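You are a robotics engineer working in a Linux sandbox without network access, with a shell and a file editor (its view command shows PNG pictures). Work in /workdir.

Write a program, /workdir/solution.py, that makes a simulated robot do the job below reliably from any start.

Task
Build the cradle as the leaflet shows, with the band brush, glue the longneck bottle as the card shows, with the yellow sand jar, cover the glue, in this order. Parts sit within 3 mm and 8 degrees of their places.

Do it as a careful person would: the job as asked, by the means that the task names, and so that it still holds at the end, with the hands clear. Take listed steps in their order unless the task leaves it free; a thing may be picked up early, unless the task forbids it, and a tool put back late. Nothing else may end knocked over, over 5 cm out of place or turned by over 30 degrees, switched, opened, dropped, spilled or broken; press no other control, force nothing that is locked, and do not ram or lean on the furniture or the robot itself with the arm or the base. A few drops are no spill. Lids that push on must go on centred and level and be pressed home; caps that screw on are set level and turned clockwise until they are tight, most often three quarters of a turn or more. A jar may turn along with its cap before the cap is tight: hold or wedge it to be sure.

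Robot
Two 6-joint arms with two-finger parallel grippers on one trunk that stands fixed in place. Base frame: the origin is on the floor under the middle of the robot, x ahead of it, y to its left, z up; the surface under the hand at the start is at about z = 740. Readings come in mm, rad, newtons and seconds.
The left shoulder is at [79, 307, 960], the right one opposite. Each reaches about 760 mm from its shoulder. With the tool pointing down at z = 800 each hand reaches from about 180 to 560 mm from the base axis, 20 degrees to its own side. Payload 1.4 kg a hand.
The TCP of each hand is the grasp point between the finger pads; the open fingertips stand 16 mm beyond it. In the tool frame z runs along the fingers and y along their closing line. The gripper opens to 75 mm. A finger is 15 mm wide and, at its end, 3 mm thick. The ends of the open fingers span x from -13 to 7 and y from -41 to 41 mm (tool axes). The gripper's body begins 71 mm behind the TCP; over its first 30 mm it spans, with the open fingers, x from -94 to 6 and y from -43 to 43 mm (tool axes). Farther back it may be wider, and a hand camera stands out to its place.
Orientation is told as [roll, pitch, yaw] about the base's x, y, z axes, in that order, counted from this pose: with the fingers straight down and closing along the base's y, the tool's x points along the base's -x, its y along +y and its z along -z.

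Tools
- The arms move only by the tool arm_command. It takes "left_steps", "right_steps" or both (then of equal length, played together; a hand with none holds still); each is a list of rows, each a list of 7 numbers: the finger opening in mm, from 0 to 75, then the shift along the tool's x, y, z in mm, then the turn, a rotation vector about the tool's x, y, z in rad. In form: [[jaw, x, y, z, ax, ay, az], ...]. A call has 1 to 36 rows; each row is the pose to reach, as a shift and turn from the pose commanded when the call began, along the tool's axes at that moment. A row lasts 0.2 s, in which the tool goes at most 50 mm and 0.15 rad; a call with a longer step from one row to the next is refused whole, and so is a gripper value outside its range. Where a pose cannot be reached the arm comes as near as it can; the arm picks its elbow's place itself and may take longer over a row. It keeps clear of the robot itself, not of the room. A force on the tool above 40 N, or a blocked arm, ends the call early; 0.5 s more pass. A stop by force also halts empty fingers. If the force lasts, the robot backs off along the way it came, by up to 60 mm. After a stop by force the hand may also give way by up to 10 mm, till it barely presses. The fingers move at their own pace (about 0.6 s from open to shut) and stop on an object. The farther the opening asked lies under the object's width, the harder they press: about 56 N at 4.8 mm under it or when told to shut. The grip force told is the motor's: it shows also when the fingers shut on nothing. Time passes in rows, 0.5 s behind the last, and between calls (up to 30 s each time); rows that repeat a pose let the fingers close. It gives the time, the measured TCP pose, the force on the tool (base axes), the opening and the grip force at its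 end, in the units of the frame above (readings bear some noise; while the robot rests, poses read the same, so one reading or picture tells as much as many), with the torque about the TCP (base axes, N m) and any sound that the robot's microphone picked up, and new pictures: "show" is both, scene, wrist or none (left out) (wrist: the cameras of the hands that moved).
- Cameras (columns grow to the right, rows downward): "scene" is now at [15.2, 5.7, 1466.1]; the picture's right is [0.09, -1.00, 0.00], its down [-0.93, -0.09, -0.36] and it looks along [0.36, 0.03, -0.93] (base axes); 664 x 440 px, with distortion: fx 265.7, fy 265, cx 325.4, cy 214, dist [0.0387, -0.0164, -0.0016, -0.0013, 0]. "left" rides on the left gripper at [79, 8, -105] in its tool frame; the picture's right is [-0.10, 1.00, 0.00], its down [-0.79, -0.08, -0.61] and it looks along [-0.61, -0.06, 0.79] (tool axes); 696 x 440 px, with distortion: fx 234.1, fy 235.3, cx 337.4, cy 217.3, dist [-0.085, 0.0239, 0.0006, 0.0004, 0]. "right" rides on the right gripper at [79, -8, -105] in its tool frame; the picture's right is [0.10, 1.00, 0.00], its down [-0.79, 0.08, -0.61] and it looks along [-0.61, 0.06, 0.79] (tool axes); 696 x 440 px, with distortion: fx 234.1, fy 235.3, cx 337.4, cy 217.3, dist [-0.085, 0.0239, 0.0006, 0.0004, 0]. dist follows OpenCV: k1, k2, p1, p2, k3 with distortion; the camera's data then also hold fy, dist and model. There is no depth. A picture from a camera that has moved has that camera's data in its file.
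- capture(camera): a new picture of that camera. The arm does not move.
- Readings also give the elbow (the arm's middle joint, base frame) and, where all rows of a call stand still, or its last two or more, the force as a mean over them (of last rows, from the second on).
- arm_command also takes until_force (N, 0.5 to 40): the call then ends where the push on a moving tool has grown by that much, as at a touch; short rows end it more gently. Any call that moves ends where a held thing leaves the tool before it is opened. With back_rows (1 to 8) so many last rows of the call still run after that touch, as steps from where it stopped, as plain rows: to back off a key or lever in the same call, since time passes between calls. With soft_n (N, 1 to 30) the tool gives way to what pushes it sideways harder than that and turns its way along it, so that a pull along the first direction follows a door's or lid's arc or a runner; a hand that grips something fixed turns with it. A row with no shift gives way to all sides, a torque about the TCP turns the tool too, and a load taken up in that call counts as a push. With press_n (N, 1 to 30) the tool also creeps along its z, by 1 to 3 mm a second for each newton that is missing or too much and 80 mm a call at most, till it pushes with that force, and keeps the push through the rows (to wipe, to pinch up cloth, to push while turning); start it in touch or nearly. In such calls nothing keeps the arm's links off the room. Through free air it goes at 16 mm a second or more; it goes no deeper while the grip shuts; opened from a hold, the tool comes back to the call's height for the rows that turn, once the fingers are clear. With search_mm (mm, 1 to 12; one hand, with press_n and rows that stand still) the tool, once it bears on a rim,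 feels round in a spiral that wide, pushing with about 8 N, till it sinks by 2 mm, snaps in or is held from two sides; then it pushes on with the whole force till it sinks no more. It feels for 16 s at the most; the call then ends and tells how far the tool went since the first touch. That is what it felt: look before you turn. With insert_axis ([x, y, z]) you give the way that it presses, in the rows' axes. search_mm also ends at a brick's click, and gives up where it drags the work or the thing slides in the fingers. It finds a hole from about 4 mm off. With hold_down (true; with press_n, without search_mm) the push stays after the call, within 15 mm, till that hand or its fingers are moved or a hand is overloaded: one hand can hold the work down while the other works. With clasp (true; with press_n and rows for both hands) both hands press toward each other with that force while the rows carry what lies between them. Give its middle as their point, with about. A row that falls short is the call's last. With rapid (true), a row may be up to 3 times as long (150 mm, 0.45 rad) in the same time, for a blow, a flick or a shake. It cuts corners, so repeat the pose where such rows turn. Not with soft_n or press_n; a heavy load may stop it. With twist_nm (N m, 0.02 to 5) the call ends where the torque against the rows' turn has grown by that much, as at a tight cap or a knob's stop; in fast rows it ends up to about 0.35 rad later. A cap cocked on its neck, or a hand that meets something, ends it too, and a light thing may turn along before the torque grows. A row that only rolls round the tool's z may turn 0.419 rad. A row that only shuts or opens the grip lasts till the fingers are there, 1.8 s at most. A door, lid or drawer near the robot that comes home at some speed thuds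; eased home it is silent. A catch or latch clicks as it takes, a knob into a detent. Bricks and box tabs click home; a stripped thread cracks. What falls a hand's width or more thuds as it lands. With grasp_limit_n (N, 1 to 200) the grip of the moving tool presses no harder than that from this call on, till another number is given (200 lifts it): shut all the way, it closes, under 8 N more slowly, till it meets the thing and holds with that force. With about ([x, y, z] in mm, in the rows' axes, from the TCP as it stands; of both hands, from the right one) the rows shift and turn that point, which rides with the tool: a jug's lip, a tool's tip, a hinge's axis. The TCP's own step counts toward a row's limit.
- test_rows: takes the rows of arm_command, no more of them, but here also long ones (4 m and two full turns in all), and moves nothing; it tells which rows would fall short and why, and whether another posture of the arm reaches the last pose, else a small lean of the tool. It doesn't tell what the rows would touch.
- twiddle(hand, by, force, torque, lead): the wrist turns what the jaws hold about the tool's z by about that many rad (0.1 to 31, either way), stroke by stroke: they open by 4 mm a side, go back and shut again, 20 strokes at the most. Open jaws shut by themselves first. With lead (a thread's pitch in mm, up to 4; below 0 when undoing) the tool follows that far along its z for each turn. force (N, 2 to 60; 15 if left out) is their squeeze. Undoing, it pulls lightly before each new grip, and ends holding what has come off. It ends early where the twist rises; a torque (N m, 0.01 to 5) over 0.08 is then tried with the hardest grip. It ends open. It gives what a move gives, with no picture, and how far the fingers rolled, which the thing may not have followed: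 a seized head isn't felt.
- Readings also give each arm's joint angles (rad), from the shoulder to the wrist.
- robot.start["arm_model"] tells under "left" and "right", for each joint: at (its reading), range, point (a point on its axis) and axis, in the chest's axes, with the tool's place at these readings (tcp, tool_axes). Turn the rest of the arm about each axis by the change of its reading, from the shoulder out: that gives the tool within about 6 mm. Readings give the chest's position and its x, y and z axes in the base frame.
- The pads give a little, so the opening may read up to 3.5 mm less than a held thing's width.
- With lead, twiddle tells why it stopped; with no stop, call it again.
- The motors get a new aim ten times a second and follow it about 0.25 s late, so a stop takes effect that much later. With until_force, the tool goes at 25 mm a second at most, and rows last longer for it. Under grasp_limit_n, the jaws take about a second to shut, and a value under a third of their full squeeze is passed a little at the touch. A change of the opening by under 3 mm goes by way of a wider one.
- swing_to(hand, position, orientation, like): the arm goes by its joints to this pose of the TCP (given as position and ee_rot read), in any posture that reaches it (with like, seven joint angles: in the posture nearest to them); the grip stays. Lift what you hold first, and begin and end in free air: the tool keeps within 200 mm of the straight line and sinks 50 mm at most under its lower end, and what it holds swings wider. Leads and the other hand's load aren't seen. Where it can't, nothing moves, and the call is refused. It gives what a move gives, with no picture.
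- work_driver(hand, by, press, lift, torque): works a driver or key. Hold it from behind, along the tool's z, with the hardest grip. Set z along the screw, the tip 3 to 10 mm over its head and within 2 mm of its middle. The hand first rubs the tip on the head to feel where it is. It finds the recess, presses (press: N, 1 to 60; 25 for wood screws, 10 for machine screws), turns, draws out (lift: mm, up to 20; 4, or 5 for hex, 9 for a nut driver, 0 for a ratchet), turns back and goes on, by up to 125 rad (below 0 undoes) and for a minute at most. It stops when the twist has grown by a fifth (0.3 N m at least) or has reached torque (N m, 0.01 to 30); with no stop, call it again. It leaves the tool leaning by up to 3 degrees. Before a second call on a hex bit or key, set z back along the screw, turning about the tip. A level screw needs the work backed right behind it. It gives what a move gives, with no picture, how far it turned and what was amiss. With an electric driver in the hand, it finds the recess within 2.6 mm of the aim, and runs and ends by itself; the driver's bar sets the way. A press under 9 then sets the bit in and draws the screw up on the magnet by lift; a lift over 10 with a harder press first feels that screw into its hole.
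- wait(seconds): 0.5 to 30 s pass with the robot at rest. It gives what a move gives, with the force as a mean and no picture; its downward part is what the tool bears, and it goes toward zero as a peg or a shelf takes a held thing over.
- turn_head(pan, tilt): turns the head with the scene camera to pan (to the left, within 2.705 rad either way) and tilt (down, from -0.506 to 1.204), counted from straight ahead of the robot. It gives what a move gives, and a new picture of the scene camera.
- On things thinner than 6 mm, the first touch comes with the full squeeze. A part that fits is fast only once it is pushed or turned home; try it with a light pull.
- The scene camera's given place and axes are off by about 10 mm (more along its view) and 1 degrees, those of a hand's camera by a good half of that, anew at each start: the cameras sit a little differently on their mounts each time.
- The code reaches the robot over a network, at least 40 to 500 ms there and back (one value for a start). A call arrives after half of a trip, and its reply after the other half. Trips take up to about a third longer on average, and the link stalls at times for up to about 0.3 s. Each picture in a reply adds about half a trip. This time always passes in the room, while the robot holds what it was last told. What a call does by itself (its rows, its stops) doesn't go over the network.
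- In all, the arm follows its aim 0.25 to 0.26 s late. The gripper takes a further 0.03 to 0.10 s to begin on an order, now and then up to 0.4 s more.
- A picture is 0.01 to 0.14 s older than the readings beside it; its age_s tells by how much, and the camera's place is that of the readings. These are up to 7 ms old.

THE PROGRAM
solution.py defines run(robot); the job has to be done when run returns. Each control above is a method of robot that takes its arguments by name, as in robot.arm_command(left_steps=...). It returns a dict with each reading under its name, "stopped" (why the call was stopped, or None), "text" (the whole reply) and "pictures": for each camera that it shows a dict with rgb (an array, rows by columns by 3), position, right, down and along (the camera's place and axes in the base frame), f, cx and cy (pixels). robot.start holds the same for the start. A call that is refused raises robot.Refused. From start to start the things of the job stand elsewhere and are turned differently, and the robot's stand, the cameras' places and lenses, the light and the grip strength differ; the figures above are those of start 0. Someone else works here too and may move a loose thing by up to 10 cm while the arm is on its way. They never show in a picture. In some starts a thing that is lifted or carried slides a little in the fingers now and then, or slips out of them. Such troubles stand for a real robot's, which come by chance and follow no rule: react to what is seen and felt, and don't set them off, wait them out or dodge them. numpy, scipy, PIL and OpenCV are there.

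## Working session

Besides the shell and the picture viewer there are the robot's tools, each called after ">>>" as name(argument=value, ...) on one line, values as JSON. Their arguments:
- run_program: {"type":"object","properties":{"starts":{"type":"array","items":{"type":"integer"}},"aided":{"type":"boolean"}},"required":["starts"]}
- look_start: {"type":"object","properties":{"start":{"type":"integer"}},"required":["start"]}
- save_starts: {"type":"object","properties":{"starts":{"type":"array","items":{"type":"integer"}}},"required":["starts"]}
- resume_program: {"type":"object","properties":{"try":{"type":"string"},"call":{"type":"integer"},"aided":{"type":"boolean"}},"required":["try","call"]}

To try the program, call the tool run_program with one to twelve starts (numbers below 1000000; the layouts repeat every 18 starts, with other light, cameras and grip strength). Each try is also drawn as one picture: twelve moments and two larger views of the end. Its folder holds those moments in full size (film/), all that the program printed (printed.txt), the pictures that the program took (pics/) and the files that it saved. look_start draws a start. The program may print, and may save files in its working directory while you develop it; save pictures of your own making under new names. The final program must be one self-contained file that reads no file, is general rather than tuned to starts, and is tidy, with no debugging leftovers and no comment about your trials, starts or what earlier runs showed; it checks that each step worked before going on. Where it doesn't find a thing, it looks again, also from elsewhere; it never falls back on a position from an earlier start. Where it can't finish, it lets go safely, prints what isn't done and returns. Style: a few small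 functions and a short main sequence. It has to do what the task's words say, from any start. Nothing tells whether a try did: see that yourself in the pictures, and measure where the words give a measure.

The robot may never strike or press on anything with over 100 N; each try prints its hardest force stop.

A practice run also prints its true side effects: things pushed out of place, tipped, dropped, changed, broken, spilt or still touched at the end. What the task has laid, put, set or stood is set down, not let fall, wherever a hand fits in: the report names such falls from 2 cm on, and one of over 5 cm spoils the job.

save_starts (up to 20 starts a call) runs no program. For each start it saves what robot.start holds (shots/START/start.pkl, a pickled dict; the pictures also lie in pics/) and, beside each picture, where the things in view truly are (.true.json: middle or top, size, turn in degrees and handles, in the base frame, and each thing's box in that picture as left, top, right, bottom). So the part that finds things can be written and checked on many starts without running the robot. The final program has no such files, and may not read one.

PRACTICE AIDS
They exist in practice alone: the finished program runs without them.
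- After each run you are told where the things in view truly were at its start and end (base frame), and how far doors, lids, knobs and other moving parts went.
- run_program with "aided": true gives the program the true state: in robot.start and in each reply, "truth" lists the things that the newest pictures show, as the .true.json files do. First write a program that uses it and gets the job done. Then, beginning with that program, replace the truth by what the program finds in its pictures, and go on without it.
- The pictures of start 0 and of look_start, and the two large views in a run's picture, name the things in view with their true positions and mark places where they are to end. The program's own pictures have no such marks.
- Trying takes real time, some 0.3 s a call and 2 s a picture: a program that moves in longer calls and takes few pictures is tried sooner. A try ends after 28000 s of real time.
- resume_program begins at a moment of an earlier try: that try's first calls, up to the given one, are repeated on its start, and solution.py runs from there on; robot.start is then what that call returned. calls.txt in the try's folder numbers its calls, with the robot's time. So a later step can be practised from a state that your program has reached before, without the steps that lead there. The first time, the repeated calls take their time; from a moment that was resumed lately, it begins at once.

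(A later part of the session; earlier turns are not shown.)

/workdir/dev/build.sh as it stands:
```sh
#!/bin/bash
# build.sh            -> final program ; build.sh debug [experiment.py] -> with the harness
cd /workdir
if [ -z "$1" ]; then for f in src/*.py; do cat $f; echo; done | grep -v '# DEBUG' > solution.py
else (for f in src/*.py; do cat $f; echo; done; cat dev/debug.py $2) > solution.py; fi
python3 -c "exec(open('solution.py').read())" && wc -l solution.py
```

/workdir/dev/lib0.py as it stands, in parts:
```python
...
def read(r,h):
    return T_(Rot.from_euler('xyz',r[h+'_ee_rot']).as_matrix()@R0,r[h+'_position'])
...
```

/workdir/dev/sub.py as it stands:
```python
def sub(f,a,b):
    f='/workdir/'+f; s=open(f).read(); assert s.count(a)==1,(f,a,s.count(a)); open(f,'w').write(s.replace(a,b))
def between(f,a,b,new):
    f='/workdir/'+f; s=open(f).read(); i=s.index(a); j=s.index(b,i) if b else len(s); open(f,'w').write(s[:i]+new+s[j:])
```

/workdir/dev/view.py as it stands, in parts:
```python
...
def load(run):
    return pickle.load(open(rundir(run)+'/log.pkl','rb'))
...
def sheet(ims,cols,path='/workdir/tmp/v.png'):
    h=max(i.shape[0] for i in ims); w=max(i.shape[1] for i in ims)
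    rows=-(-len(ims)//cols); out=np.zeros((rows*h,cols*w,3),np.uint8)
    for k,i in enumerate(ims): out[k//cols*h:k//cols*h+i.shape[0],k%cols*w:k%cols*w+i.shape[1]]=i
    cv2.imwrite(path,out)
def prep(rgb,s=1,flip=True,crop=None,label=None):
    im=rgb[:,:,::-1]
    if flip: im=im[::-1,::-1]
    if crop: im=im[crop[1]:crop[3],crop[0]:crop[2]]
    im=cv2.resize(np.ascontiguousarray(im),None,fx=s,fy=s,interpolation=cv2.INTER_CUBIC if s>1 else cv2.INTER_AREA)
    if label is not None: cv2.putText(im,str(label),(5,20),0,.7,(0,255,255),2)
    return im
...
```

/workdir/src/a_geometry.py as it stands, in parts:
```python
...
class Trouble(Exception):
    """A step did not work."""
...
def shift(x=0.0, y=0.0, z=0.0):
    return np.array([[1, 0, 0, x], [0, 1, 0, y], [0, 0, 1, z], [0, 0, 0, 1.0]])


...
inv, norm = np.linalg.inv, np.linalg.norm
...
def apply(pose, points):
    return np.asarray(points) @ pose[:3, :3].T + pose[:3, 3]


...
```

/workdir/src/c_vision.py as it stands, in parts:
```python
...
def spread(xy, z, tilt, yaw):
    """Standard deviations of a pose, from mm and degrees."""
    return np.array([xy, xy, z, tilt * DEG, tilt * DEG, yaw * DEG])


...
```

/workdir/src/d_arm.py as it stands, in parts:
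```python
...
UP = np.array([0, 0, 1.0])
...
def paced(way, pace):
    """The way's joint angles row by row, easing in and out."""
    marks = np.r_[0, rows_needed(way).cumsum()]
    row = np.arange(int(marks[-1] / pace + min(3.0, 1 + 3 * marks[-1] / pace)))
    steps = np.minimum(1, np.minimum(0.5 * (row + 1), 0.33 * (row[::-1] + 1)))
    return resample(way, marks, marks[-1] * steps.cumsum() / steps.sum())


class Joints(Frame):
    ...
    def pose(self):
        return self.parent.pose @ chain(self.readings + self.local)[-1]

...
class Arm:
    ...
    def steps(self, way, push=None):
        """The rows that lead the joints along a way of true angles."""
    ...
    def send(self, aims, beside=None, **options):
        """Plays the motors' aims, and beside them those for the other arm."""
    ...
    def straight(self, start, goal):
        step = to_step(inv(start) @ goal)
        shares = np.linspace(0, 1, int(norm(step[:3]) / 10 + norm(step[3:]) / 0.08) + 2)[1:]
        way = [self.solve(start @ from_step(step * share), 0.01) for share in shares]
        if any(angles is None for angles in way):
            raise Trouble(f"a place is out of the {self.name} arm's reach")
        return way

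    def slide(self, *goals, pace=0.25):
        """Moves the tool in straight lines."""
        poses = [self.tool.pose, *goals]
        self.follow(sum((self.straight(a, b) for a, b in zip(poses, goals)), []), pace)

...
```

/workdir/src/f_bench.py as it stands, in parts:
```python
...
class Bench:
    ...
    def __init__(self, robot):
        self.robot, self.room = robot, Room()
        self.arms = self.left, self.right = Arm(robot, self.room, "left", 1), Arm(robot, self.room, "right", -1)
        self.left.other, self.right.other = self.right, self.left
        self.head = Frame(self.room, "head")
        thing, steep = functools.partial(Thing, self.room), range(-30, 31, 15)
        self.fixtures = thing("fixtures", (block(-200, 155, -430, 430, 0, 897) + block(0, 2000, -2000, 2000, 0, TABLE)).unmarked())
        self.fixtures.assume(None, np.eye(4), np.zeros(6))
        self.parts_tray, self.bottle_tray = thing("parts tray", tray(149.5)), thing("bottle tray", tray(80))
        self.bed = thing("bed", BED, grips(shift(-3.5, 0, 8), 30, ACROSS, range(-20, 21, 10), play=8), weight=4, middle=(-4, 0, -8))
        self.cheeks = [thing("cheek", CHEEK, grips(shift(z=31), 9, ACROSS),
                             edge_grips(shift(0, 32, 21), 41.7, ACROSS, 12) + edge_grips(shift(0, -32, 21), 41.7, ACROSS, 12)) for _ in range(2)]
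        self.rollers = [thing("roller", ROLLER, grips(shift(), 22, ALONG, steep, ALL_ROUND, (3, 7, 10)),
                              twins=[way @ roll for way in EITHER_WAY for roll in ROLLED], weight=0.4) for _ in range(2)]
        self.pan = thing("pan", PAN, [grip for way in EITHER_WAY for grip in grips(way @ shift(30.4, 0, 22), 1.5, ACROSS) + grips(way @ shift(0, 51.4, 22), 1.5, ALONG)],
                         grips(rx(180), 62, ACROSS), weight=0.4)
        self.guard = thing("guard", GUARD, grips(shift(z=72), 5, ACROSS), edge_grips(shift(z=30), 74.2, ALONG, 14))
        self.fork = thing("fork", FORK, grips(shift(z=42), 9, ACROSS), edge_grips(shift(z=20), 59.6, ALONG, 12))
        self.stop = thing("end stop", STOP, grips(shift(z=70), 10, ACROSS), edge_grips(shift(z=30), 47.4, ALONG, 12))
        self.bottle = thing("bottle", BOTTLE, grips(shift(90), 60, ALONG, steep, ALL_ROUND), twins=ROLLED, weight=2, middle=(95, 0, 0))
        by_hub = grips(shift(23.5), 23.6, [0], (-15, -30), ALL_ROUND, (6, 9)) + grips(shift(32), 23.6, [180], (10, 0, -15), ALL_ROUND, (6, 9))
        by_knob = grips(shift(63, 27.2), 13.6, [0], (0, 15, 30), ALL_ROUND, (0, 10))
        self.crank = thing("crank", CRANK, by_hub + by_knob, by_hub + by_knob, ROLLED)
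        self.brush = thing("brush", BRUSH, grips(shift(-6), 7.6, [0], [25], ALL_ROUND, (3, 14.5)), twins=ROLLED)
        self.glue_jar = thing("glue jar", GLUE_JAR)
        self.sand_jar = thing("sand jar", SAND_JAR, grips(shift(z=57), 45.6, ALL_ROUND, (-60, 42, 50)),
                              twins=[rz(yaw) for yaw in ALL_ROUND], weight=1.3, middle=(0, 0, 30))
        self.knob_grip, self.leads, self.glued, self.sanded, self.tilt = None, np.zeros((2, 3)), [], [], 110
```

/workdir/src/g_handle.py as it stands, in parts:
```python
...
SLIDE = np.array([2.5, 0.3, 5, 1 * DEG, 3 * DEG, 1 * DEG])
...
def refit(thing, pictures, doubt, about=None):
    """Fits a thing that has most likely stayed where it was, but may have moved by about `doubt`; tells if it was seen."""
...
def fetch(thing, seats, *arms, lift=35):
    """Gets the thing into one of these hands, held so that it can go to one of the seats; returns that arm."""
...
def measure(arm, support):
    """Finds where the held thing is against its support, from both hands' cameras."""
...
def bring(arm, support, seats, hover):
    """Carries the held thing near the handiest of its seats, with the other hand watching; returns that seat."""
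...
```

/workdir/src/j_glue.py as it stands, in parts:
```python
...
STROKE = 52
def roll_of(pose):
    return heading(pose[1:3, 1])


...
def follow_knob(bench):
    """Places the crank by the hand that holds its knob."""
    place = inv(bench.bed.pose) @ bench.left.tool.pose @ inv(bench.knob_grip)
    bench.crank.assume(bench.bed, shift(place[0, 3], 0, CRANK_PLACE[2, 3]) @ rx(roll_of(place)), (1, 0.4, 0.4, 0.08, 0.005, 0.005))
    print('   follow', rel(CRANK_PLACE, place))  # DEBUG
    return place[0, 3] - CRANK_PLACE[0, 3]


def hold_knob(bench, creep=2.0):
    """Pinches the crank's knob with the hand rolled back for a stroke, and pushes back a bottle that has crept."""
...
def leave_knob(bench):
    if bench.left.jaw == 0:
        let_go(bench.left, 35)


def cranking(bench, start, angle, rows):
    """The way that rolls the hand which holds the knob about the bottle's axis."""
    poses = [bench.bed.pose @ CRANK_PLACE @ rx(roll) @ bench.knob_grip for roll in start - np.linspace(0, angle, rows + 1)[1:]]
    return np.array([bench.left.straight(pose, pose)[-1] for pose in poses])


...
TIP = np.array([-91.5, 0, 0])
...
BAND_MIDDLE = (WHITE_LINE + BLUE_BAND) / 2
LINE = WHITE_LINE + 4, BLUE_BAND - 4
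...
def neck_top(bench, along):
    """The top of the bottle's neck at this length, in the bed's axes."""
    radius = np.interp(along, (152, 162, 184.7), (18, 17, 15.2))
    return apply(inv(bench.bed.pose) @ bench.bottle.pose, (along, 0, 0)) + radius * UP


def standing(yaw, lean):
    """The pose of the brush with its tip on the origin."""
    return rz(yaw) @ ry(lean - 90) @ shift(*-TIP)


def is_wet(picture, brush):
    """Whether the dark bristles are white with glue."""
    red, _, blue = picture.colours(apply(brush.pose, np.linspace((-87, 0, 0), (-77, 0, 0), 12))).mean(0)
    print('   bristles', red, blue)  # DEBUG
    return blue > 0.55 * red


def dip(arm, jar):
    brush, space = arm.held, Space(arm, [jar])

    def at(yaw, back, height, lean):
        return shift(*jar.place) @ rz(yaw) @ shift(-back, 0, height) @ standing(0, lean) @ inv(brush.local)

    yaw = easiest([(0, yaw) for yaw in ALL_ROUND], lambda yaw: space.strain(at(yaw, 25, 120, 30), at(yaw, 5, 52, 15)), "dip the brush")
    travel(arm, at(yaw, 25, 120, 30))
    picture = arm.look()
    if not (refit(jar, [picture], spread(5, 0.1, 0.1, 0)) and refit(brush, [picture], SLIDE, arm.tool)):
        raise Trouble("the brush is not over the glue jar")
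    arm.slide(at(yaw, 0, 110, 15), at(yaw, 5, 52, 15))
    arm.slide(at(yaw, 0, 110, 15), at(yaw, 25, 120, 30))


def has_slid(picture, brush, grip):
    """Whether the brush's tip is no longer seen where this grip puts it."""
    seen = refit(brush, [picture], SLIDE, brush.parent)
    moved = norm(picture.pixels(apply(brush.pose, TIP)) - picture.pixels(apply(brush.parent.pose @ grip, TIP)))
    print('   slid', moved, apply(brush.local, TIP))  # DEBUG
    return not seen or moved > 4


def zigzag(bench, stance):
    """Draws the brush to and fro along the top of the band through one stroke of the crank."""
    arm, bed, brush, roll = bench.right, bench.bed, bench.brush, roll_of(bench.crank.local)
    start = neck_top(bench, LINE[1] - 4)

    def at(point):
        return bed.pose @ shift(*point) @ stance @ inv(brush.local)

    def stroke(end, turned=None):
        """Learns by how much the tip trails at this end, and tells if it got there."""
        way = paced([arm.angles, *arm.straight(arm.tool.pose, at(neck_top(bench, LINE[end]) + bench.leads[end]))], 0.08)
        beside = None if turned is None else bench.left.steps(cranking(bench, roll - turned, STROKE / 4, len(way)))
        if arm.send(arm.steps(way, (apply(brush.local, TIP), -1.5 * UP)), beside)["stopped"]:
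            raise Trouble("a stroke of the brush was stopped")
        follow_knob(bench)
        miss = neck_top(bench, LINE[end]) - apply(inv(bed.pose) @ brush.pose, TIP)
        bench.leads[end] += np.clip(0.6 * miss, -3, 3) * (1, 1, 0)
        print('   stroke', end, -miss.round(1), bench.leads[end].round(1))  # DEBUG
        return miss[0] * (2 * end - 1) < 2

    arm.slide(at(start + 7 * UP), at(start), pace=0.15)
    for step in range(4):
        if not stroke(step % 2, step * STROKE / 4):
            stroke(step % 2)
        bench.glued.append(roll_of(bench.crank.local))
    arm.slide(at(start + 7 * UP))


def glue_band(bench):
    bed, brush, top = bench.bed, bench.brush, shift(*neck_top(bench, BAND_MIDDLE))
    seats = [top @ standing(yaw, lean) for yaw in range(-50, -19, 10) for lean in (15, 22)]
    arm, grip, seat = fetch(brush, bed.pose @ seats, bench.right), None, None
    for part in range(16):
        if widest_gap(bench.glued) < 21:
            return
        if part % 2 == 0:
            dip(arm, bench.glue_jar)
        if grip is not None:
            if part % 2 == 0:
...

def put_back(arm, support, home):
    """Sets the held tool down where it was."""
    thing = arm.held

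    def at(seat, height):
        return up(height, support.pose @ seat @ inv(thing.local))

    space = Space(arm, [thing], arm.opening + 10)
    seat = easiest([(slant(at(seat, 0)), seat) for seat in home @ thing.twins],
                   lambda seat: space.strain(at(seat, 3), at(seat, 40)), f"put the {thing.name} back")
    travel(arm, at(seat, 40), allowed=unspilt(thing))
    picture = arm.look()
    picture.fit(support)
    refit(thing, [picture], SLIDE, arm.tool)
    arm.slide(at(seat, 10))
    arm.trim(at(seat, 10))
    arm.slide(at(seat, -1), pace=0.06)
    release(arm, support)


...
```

View /workdir/tmp/v.png

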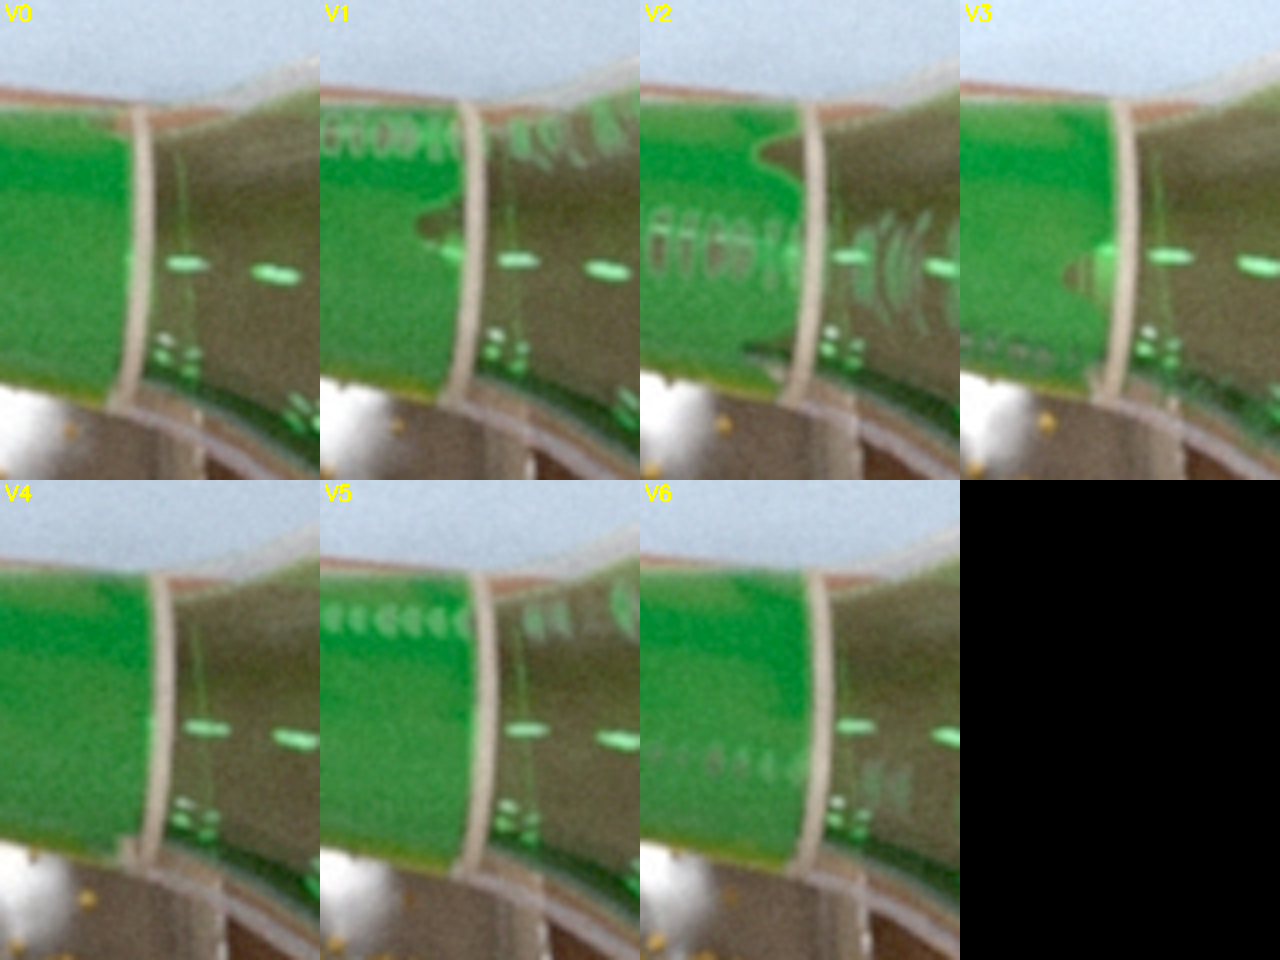

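```bash
cd /workdir && python3 - <<'E'
exec(open('dev/sub.py').read())
f='src/j_glue.py'
sub(f,'''    if not (refit(jar, [picture], spread(5, 0.1, 0.1, 0)) and refit(brush, [picture], SLIDE, arm.tool)):
        raise Trouble("the brush is not over the glue jar")
''','''    if not refit(jar, [picture], spread(5, 0.1, 0.1, 0)):
        raise Trouble("the glue jar is not where it was")
''')
between(f,'def has_slid','def put_back','''def zigzag(bench, stance):
    """Draws the brush to and fro along the top of the band through one stroke of the crank, and learns how it drags."""
    arm, bed, brush, roll = bench.right, bench.bed, bench.brush, roll_of(bench.crank.local)

    def at(along, height=1):
        return bed.pose @ shift(*neck_top(bench, along) + height * UP) @ stance @ inv(brush.local)

    stops = [LINE[1] - 4, *LINE, *LINE]
    arm.slide(at(stops[0], 8), at(stops[0]), pace=0.15)
    for step, (start, end) in enumerate(zip(stops, stops[1:])):
        way, push = paced(arm.straight(at(start), at(start)) + arm.straight(at(start), at(end)), 0.08), bench.pushes[step % 2]
        crank_way = cranking(bench, roll - step * STROKE / 4, STROKE / 4, len(way))
        if arm.send(arm.steps(way, (apply(brush.local, TIP), bed.pose[:3, :3] @ push)), bench.left.steps(crank_way))["stopped"]:
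            raise Trouble("a stroke of the brush was stopped")
        follow_knob(bench)
        miss = neck_top(bench, end) - apply(inv(bed.pose) @ brush.pose, TIP)
        push[:2] = np.clip(push[:2] + (0.12, 0.02) * np.clip(miss[:2], -4, 4), (-2, -0.6), (2, 0.6))
        print('   stroke', end, -miss.round(1), push.round(2))  # DEBUG
        bench.glued.append(roll_of(bench.crank.local))
    arm.slide(at(stops[0], 8))


def glue_part(bench):
    """Dips the brush and glues as much of the band as one dip is good for."""
    bed, brush, top = bench.bed, bench.brush, shift(*neck_top(bench, BAND_MIDDLE))
    seats = [top @ standing(yaw, lean) for yaw in range(-50, -19, 10) for lean in (15, 22)]
    arm = fetch(brush, bed.pose @ seats, bench.right)
    dip(arm, bench.glue_jar)
    stance = inv(top) @ bring(arm, bed, seats, shift(z=22))
    if not is_wet(measure(arm, bed), brush):
        raise Trouble("the brush took no glue")
    for _ in range(2):
        hold_knob(bench)
        zigzag(bench, stance)
    leave_knob(bench)


''')
sub('src/f_bench.py','self.knob_grip, self.leads, self.glued, self.sanded, self.tilt = None, np.zeros((2, 3)), [], [], 110','''self.knob_grip, self.glued, self.sanded, self.tilt = None, [], [], 110
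        self.pushes = np.array([(-0.9, 0, -1.5), (0.7, 0, -1.5)])''')
E
dev/build.sh debug dev/e12.py && python3 dev/fake.py 0 | tail -1
```

```text
1581 solution.py
END calls 16 t 24.35 cpu 1
```

>>> run_program(starts=[108,109,110,111,112,114,115,116,117], aided=true)

```text
start 108: the program ran to its end; ended at 32 s after 16 calls; force stops 0; side effects: none; picture: runs/029_start108/film.png
truly, at the start (base frame, mm): cradle bed middle [345.0, 105.0, 748.0], turned -90.0 degrees; roller cheek middle [419.0, 502.0, 767.0], turned -93.0 degrees; roller cheek middle [416.0, 447.0, 767.0], turned -93.0 degrees; rubber roller middle [237.0, 478.0, 762.0], turned -5.0 degrees; rubber roller middle [292.0, 476.0, 762.0], turned -5.0 degrees; end stop middle [413.0, 392.0, 789.0], turned -93.0 degrees; neck fork middle [410.0, 333.0, 780.0], turned -93.0 degrees; catch pan middle [298.0, 345.0, 757.0], turned 120.0 degrees; sand guard middle [340.0, 473.0, 794.0], turned -93.0 degrees; longneck bottle middle [420.0, -193.0, 779.0], turned 111.0 degrees; crank cork middle [363.0, -313.0, 759.0], turned -72.0 degrees; band brush middle [346.0, -154.0, 765.0], turned 91.0 degrees; yellow sand jar middle [211.0, 71.0, 779.0], turned -146.0 degrees; cradle parts tray middle [339.0, 411.0, 761.0], turned -93.0 degrees; bottle and brush tray middle [392.0, -196.0, 761.0], turned -89.0 degrees; glue jar middle [210.0, -257.0, 787.0], turned 96.0 degrees
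truly, at the end (base frame, mm): cradle bed middle [345.0, 105.0, 748.0], turned -90.0 degrees; roller cheek middle [419.0, 502.0, 767.0], turned -93.0 degrees; roller cheek middle [416.0, 447.0, 767.0], turned -93.0 degrees; rubber roller middle [237.0, 478.0, 762.0], turned -5.0 degrees; rubber roller middle [292.0, 476.0, 762.0], turned -5.0 degrees; end stop middle [413.0, 392.0, 789.0], turned -93.0 degrees; neck fork middle [410.0, 333.0, 780.0], turned -93.0 degrees; catch pan middle [298.0, 345.0, 757.0], turned 120.0 degrees; sand guard middle [340.0, 473.0, 794.0], turned -93.0 degrees; longneck bottle middle [420.0, -193.0, 779.0], turned 111.0 degrees; crank cork middle [363.0, -313.0, 759.0], turned -72.0 degrees; band brush middle [346.0, -154.0, 765.0], turned 91.0 degrees; yellow sand jar middle [211.0, 71.0, 779.0], turned -146.0 degrees; cradle parts tray middle [339.0, 411.0, 761.0], turned -93.0 degrees; glue jar middle [210.0, -257.0, 787.0], turned 96.0 degrees; bottle and brush tray middle [392.0, -196.0, 761.0], turned -89.0 degrees

start 109: the program ran to its end; ended at 29 s after 15 calls; force stops 0; side effects: none; picture: runs/029_start109/film.png
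truly, at the start (base frame, mm): cradle bed middle [445.0, 55.0, 748.0], turned -90.0 degrees; roller cheek middle [500.0, 474.0, 767.0], turned -85.0 degrees; roller cheek middle [505.0, 420.0, 767.0], turned -85.0 degrees; rubber roller middle [324.0, 427.0, 762.0], turned -46.0 degrees; rubber roller middle [378.0, 431.0, 762.0], turned -46.0 degrees; end stop middle [509.0, 365.0, 789.0], turned -85.0 degrees; neck fork middle [514.0, 305.0, 780.0], turned -85.0 degrees; catch pan middle [367.0, 300.0, 757.0], turned -85.0 degrees; sand guard middle [426.0, 435.0, 794.0], turned -85.0 degrees; longneck bottle middle [543.0, -253.0, 779.0], turned 106.0 degrees; crank cork middle [460.0, -443.0, 751.0], turned 114.0 degrees; band brush middle [470.0, -212.0, 765.0], turned 90.0 degrees; yellow sand jar middle [345.0, -189.0, 779.0], turned -53.0 degrees; cradle parts tray middle [433.0, 374.0, 761.0], turned -85.0 degrees; glue jar middle [308.0, -347.0, 787.0], turned 104.0 degrees; bottle and brush tray middle [515.0, -255.0, 761.0], turned -90.0 degrees
truly, at the end (base frame, mm): cradle bed middle [445.0, 55.0, 748.0], turned -90.0 degrees; roller cheek middle [500.0, 474.0, 767.0], turned -85.0 degrees; roller cheek middle [505.0, 420.0, 767.0], turned -85.0 degrees; rubber roller middle [324.0, 427.0, 762.0], turned -46.0 degrees; rubber roller middle [378.0, 431.0, 762.0], turned -46.0 degrees; end stop middle [509.0, 365.0, 789.0], turned -85.0 degrees; neck fork middle [514.0, 305.0, 780.0], turned -85.0 degrees; catch pan middle [367.0, 300.0, 757.0], turned -85.0 degrees; sand guard middle [426.0, 435.0, 794.0], turned -85.0 degrees; longneck bottle middle [543.0, -253.0, 779.0], turned 106.0 degrees; crank cork middle [460.0, -443.0, 751.0], turned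 114.0 degrees; band brush middle [470.0, -212.0, 765.0], turned 90.0 degrees; yellow sand jar middle [345.0, -189.0, 779.0], turned -53.0 degrees; glue jar middle [308.0, -347.0, 787.0], turned 104.0 degrees; cradle parts tray middle [433.0, 374.0, 761.0], turned -85.0 degrees; bottle and brush tray middle [515.0, -255.0, 761.0], turned -90.0 degrees

start 110: the program ran to its end; ended at 28 s after 15 calls; force stops 0; side effects: none; picture: runs/029_start110/film.png
truly, at the start (base frame, mm): cradle bed middle [395.0, 55.0, 748.0], turned -90.0 degrees; roller cheek middle [468.0, 466.0, 767.0], turned -93.0 degrees; roller cheek middle [466.0, 411.0, 767.0], turned -93.0 degrees; rubber roller middle [287.0, 442.0, 762.0], turned -92.0 degrees; rubber roller middle [342.0, 439.0, 762.0], turned -92.0 degrees; end stop middle [463.0, 356.0, 789.0], turned -93.0 degrees; neck fork middle [460.0, 296.0, 780.0], turned -93.0 degrees; catch pan middle [575.0, 359.0, 751.0], turned 1.0 degrees; sand guard middle [390.0, 437.0, 794.0], turned -93.0 degrees; longneck bottle middle [493.0, -253.0, 779.0], turned 106.0 degrees; crank cork middle [342.0, -397.0, 751.0], turned 113.0 degrees; band brush middle [420.0, -213.0, 765.0], turned 90.0 degrees; yellow sand jar middle [255.0, 152.0, 779.0], turned 11.0 degrees; cradle parts tray middle [389.0, 375.0, 761.0], turned -93.0 degrees; glue jar middle [313.0, -310.0, 787.0], turned 95.0 degrees; bottle and brush tray middle [465.0, -255.0, 761.0], turned -90.0 degrees
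truly, at the end (base frame, mm): cradle bed middle [395.0, 55.0, 748.0], turned -90.0 degrees; roller cheek middle [468.0, 466.0, 767.0], turned -93.0 degrees; roller cheek middle [466.0, 411.0, 767.0], turned -93.0 degrees; rubber roller middle [287.0, 442.0, 762.0], turned -92.0 degrees; rubber roller middle [342.0, 439.0, 762.0], turned -92.0 degrees; end stop middle [463.0, 356.0, 789.0], turned -93.0 degrees; neck fork middle [460.0, 296.0, 780.0], turned -93.0 degrees; catch pan middle [575.0, 359.0, 751.0], turned 1.0 degrees; sand guard middle [390.0, 437.0, 794.0], turned -93.0 degrees; longneck bottle middle [493.0, -253.0, 779.0], turned 106.0 degrees; crank cork middle [342.0, -397.0, 751.0], turned 113.0 degrees; band brush middle [420.0, -213.0, 765.0], turned 90.0 degrees; yellow sand jar middle [255.0, 152.0, 779.0], turned 11.0 degrees; glue jar middle [313.0, -310.0, 787.0], turned 95.0 degrees; cradle parts tray middle [389.0, 375.0, 761.0], turned -93.0 degrees; bottle and brush tray middle [465.0, -255.0, 761.0], turned -90.0 degrees

start 111: the program ran to its end; ended at 28 s after 17 calls; force stops 0; side effects: none; picture: runs/029_start111/film.png
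truly, at the start (base frame, mm): cradle bed middle [345.0, 55.0, 748.0], turned -90.0 degrees; roller cheek middle [409.0, 476.0, 767.0], turned -90.0 degrees; roller cheek middle [409.0, 421.0, 767.0], turned -90.0 degrees; rubber roller middle [229.0, 441.0, 762.0], turned -85.0 degrees; rubber roller middle [284.0, 442.0, 762.0], turned -85.0 degrees; end stop middle [410.0, 366.0, 789.0], turned -90.0 degrees; neck fork middle [410.0, 306.0, 780.0], turned -90.0 degrees; catch pan middle [210.0, 132.0, 751.0], turned -19.0 degrees; sand guard middle [332.0, 442.0, 794.0], turned -90.0 degrees; longneck bottle middle [442.0, -252.0, 779.0], turned 115.0 degrees; crank cork middle [330.0, -379.0, 756.0], turned 10.0 degrees; band brush middle [367.0, -216.0, 765.0], turned 94.0 degrees; yellow sand jar middle [279.0, -207.0, 779.0], turned 163.0 degrees; cradle parts tray middle [335.0, 380.0, 761.0], turned -90.0 degrees; bottle and brush tray middle [414.0, -255.0, 761.0], turned -86.0 degrees; glue jar middle [231.0, -332.0, 787.0], turned 67.0 degrees
truly, at the end (base frame, mm): cradle bed middle [345.0, 55.0, 748.0], turned -90.0 degrees; roller cheek middle [409.0, 476.0, 767.0], turned -90.0 degrees; roller cheek middle [409.0, 421.0, 767.0], turned -90.0 degrees; rubber roller middle [229.0, 441.0, 762.0], turned -85.0 degrees; rubber roller middle [284.0, 442.0, 762.0], turned -85.0 degrees; end stop middle [410.0, 366.0, 789.0], turned -90.0 degrees; neck fork middle [410.0, 306.0, 780.0], turned -90.0 degrees; catch pan middle [210.0, 132.0, 751.0], turned -19.0 degrees; sand guard middle [332.0, 442.0, 794.0], turned -90.0 degrees; longneck bottle middle [442.0, -252.0, 779.0], turned 115.0 degrees; crank cork middle [330.0, -379.0, 756.0], turned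 10.0 degrees; band brush middle [367.0, -216.0, 765.0], turned 94.0 degrees; yellow sand jar middle [279.0, -207.0, 779.0], turned 163.0 degrees; glue jar middle [231.0, -332.0, 787.0], turned 67.0 degrees; cradle parts tray middle [335.0, 380.0, 761.0], turned -90.0 degrees; bottle and brush tray middle [414.0, -255.0, 761.0], turned -86.0 degrees

start 112: the program ran to its end; ended at 28 s after 16 calls; force stops 0; side effects: none; picture: runs/029_start112/film.png
truly, at the start (base frame, mm): cradle bed middle [395.0, -45.0, 748.0], turned -90.0 degrees; roller cheek middle [451.0, 385.0, 767.0], turned -87.0 degrees; roller cheek middle [454.0, 330.0, 767.0], turned -87.0 degrees; rubber roller middle [273.0, 342.0, 762.0], turned -83.0 degrees; rubber roller middle [328.0, 345.0, 762.0], turned -83.0 degrees; end stop middle [457.0, 275.0, 789.0], turned -87.0 degrees; neck fork middle [460.0, 215.0, 780.0], turned -87.0 degrees; catch pan middle [255.0, -1.0, 751.0], turned 170.0 degrees; sand guard middle [376.0, 347.0, 794.0], turned -87.0 degrees; longneck bottle middle [493.0, -353.0, 779.0], turned 112.0 degrees; crank cork middle [373.0, -478.0, 751.0], turned -25.0 degrees; band brush middle [420.0, -312.0, 765.0], turned 90.0 degrees; yellow sand jar middle [275.0, -272.0, 779.0], turned -168.0 degrees; cradle parts tray middle [381.0, 286.0, 761.0], turned -87.0 degrees; bottle and brush tray middle [465.0, -355.0, 761.0], turned -90.0 degrees; glue jar middle [290.0, -436.0, 787.0], turned 78.0 degrees
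truly, at the end (base frame, mm): cradle bed middle [395.0, -45.0, 748.0], turned -90.0 degrees; roller cheek middle [451.0, 385.0, 767.0], turned -87.0 degrees; roller cheek middle [454.0, 330.0, 767.0], turned -87.0 degrees; rubber roller middle [273.0, 342.0, 762.0], turned -83.0 degrees; rubber roller middle [328.0, 345.0, 762.0], turned -83.0 degrees; end stop middle [457.0, 275.0, 789.0], turned -87.0 degrees; neck fork middle [460.0, 215.0, 780.0], turned -87.0 degrees; catch pan middle [255.0, -1.0, 751.0], turned 170.0 degrees; sand guard middle [376.0, 347.0, 794.0], turned -87.0 degrees; longneck bottle middle [493.0, -353.0, 779.0], turned 112.0 degrees; crank cork middle [373.0, -478.0, 751.0], turned -25.0 degrees; band brush middle [420.0, -312.0, 765.0], turned 90.0 degrees; yellow sand jar middle [275.0, -272.0, 779.0], turned -168.0 degrees; glue jar middle [290.0, -436.0, 787.0], turned 78.0 degrees; cradle parts tray middle [381.0, 286.0, 761.0], turned -87.0 degrees; bottle and brush tray middle [465.0, -355.0, 761.0], turned -90.0 degrees

start 114: the program ran to its end; ended at 31 s after 15 calls; force stops 0; side effects: none; picture: runs/029_start114/film.png
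truly, at the start (base frame, mm): cradle bed middle [422.0, 85.0, 748.0], turned 0.0 degrees; roller cheek middle [509.0, 450.0, 767.0], turned -84.0 degrees; roller cheek middle [515.0, 396.0, 767.0], turned -84.0 degrees; rubber roller middle [333.0, 400.0, 762.0], turned -45.0 degrees; rubber roller middle [388.0, 405.0, 762.0], turned -45.0 degrees; end stop middle [520.0, 341.0, 789.0], turned -84.0 degrees; neck fork middle [526.0, 281.0, 780.0], turned -84.0 degrees; catch pan middle [379.0, 273.0, 757.0], turned -84.0 degrees; sand guard middle [436.0, 410.0, 794.0], turned -84.0 degrees; longneck bottle middle [543.0, -223.0, 779.0], turned 102.0 degrees; crank cork middle [467.0, -426.0, 751.0], turned -7.0 degrees; band brush middle [474.0, -176.0, 765.0], turned 85.0 degrees; yellow sand jar middle [317.0, -174.0, 779.0], turned 9.0 degrees; cradle parts tray middle [444.0, 348.0, 761.0], turned -84.0 degrees; glue jar middle [321.0, -343.0, 787.0], turned 57.0 degrees; bottle and brush tray middle [515.0, -222.0, 761.0], turned -95.0 degrees
truly, at the end (base frame, mm): cradle bed middle [422.0, 85.0, 748.0], turned 0.0 degrees; roller cheek middle [509.0, 450.0, 767.0], turned -84.0 degrees; roller cheek middle [515.0, 396.0, 767.0], turned -84.0 degrees; rubber roller middle [333.0, 400.0, 762.0], turned -45.0 degrees; rubber roller middle [388.0, 405.0, 762.0], turned -45.0 degrees; end stop middle [520.0, 341.0, 789.0], turned -84.0 degrees; neck fork middle [526.0, 281.0, 780.0], turned -84.0 degrees; catch pan middle [379.0, 273.0, 757.0], turned -84.0 degrees; sand guard middle [436.0, 410.0, 794.0], turned -84.0 degrees; longneck bottle middle [543.0, -223.0, 779.0], turned 102.0 degrees; crank cork middle [467.0, -426.0, 751.0], turned -7.0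 degrees; band brush middle [474.0, -176.0, 765.0], turned 85.0 degrees; yellow sand jar middle [317.0, -174.0, 779.0], turned 9.0 degrees; glue jar middle [321.0, -343.0, 787.0], turned 57.0 degrees; cradle parts tray middle [444.0, 348.0, 761.0], turned -84.0 degrees; bottle and brush tray middle [515.0, -222.0, 761.0], turned -95.0 degrees

start 115: the program ran to its end; ended at 29 s after 16 calls; force stops 0; side effects: none; picture: runs/029_start115/film.png
truly, at the start (base frame, mm): cradle bed middle [495.0, 5.0, 748.0], turned -90.0 degrees; roller cheek middle [569.0, 427.0, 767.0], turned -87.0 degrees; roller cheek middle [572.0, 372.0, 767.0], turned -87.0 degrees; rubber roller middle [391.0, 386.0, 762.0], turned -64.0 degrees; rubber roller middle [446.0, 388.0, 762.0], turned -64.0 degrees; end stop middle [574.0, 317.0, 789.0], turned -87.0 degrees; neck fork middle [577.0, 257.0, 780.0], turned -87.0 degrees; catch pan middle [459.0, 266.0, 757.0], turned -102.0 degrees; sand guard middle [494.0, 390.0, 794.0], turned -87.0 degrees; longneck bottle middle [580.0, -327.0, 779.0], turned 106.0 degrees; crank cork middle [618.0, -130.0, 751.0], turned 62.0 degrees; band brush middle [507.0, -287.0, 765.0], turned 90.0 degrees; yellow sand jar middle [360.0, -198.0, 779.0], turned -64.0 degrees; glue jar middle [389.0, -383.0, 787.0], turned 62.0 degrees; cradle parts tray middle [499.0, 328.0, 761.0], turned -87.0 degrees; bottle and brush tray middle [552.0, -329.0, 761.0], turned -90.0 degrees
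truly, at the end (base frame, mm): cradle bed middle [495.0, 5.0, 748.0], turned -90.0 degrees; roller cheek middle [569.0, 427.0, 767.0], turned -87.0 degrees; roller cheek middle [572.0, 372.0, 767.0], turned -87.0 degrees; rubber roller middle [391.0, 386.0, 762.0], turned -64.0 degrees; rubber roller middle [446.0, 388.0, 762.0], turned -64.0 degrees; end stop middle [574.0, 317.0, 789.0], turned -87.0 degrees; neck fork middle [577.0, 257.0, 780.0], turned -87.0 degrees; catch pan middle [459.0, 266.0, 757.0], turned -102.0 degrees; sand guard middle [494.0, 390.0, 794.0], turned -87.0 degrees; longneck bottle middle [580.0, -327.0, 779.0], turned 106.0 degrees; crank cork middle [618.0, -130.0, 751.0], turned 62.0 degrees; band brush middle [507.0, -287.0, 765.0], turned 90.0 degrees; yellow sand jar middle [360.0, -198.0, 779.0], turned -64.0 degrees; glue jar middle [389.0, -383.0, 787.0], turned 62.0 degrees; cradle parts tray middle [499.0, 328.0, 761.0], turned -87.0 degrees; bottle and brush tray middle [552.0, -329.0, 761.0], turned -90.0 degrees

start 116: the program ran to its end; ended at 28 s after 15 calls; force stops 0; side effects: none; picture: runs/029_start116/film.png
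truly, at the start (base frame, mm): cradle bed middle [480.0, -145.0, 748.0], turned -70.0 degrees; roller cheek middle [494.0, 281.0, 767.0], turned -91.0 degrees; roller cheek middle [493.0, 226.0, 767.0], turned -91.0 degrees; rubber roller middle [313.0, 252.0, 762.0], turned -52.0 degrees; rubber roller middle [368.0, 251.0, 762.0], turned -52.0 degrees; end stop middle [492.0, 171.0, 789.0], turned -91.0 degrees; neck fork middle [490.0, 111.0, 780.0], turned -91.0 degrees; catch pan middle [344.0, 121.0, 757.0], turned -91.0 degrees; sand guard middle [416.0, 250.0, 794.0], turned -91.0 degrees; longneck bottle middle [543.0, -453.0, 779.0], turned 106.0 degrees; crank cork middle [323.0, -432.0, 751.0], turned 11.0 degrees; band brush middle [470.0, -413.0, 765.0], turned 90.0 degrees; yellow sand jar middle [313.0, -168.0, 779.0], turned -53.0 degrees; cradle parts tray middle [417.0, 188.0, 761.0], turned -91.0 degrees; glue jar middle [369.0, -522.0, 787.0], turned 96.0 degrees
truly, at the end (base frame, mm): cradle bed middle [480.0, -145.0, 748.0], turned -70.0 degrees; roller cheek middle [494.0, 281.0, 767.0], turned -91.0 degrees; roller cheek middle [493.0, 226.0, 767.0], turned -91.0 degrees; rubber roller middle [313.0, 252.0, 762.0], turned -52.0 degrees; rubber roller middle [368.0, 251.0, 762.0], turned -52.0 degrees; end stop middle [492.0, 171.0, 789.0], turned -91.0 degrees; neck fork middle [490.0, 111.0, 780.0], turned -91.0 degrees; catch pan middle [344.0, 121.0, 757.0], turned -91.0 degrees; sand guard middle [416.0, 250.0, 794.0], turned -91.0 degrees; longneck bottle middle [543.0, -453.0, 779.0], turned 106.0 degrees; crank cork middle [323.0, -432.0, 751.0], turned 11.0 degrees; band brush middle [470.0, -413.0, 765.0], turned 90.0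 degrees; yellow sand jar middle [313.0, -168.0, 779.0], turned -53.0 degrees; glue jar middle [369.0, -522.0, 787.0], turned 96.0 degrees; cradle parts tray middle [417.0, 188.0, 761.0], turned -91.0 degrees; bottle and brush tray middle [515.0, -455.0, 761.0], turned -90.0 degrees

start 117: the program ran to its end; ended at 32 s after 16 calls; force stops 0; side effects: none; picture: runs/029_start117/film.png
truly, at the start (base frame, mm): cradle bed middle [495.0, 105.0, 748.0], turned -90.0 degrees; roller cheek middle [558.0, 524.0, 767.0], turned -92.0 degrees; roller cheek middle [555.0, 469.0, 767.0], turned -92.0 degrees; rubber roller middle [376.0, 498.0, 762.0], turned -68.0 degrees; rubber roller middle [431.0, 496.0, 762.0], turned -68.0 degrees; end stop middle [553.0, 414.0, 789.0], turned -92.0 degrees; neck fork middle [551.0, 354.0, 780.0], turned -92.0 degrees; catch pan middle [426.0, 384.0, 757.0], turned 93.0 degrees; sand guard middle [479.0, 494.0, 794.0], turned -92.0 degrees; longneck bottle middle [602.0, -205.0, 779.0], turned 107.0 degrees; crank cork middle [621.0, -25.0, 751.0], turned -64.0 degrees; band brush middle [529.0, -166.0, 765.0], turned 91.0 degrees; yellow sand jar middle [404.0, -149.0, 779.0], turned 58.0 degrees; cradle parts tray middle [479.0, 432.0, 761.0], turned -92.0 degrees; glue jar middle [402.0, -302.0, 787.0], turned 99.0 degrees; bottle and brush tray middle [574.0, -208.0, 761.0], turned -89.0 degrees
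truly, at the end (base frame, mm): cradle bed middle [495.0, 105.0, 748.0], turned -90.0 degrees; roller cheek middle [558.0, 524.0, 767.0], turned -92.0 degrees; roller cheek middle [555.0, 469.0, 767.0], turned -92.0 degrees; rubber roller middle [376.0, 498.0, 762.0], turned -68.0 degrees; rubber roller middle [431.0, 496.0, 762.0], turned -68.0 degrees; end stop middle [553.0, 414.0, 789.0], turned -92.0 degrees; neck fork middle [551.0, 354.0, 780.0], turned -92.0 degrees; catch pan middle [426.0, 384.0, 757.0], turned 93.0 degrees; sand guard middle [479.0, 494.0, 794.0], turned -92.0 degrees; longneck bottle middle [602.0, -205.0, 779.0], turned 107.0 degrees; crank cork middle [621.0, -25.0, 751.0], turned -64.0 degrees; band brush middle [529.0, -166.0, 765.0], turned 91.0 degrees; yellow sand jar middle [404.0, -149.0, 779.0], turned 58.0 degrees; glue jar middle [402.0, -302.0, 787.0], turned 99.0 degrees; cradle parts tray middle [479.0, 432.0, 761.0], turned -92.0 degrees
```

```bash
cd /workdir; python3 - <<'E'
exec(open('/workdir/dev/lib.py').read())
V=[pickle.load(open(f,'rb')) for f in sorted(glob.glob('runs/029_*/views.pkl'))]
sheet([prep(v[1][1]['rgb'],.8,False) for v in V],3)
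sheet([prep(V[k][i][1]['rgb'],.7,i>3) for k in (2,7) for i in (2,3,4,5,6,7)],3,'tmp/w.png')
E
```

```text
(no output)
```

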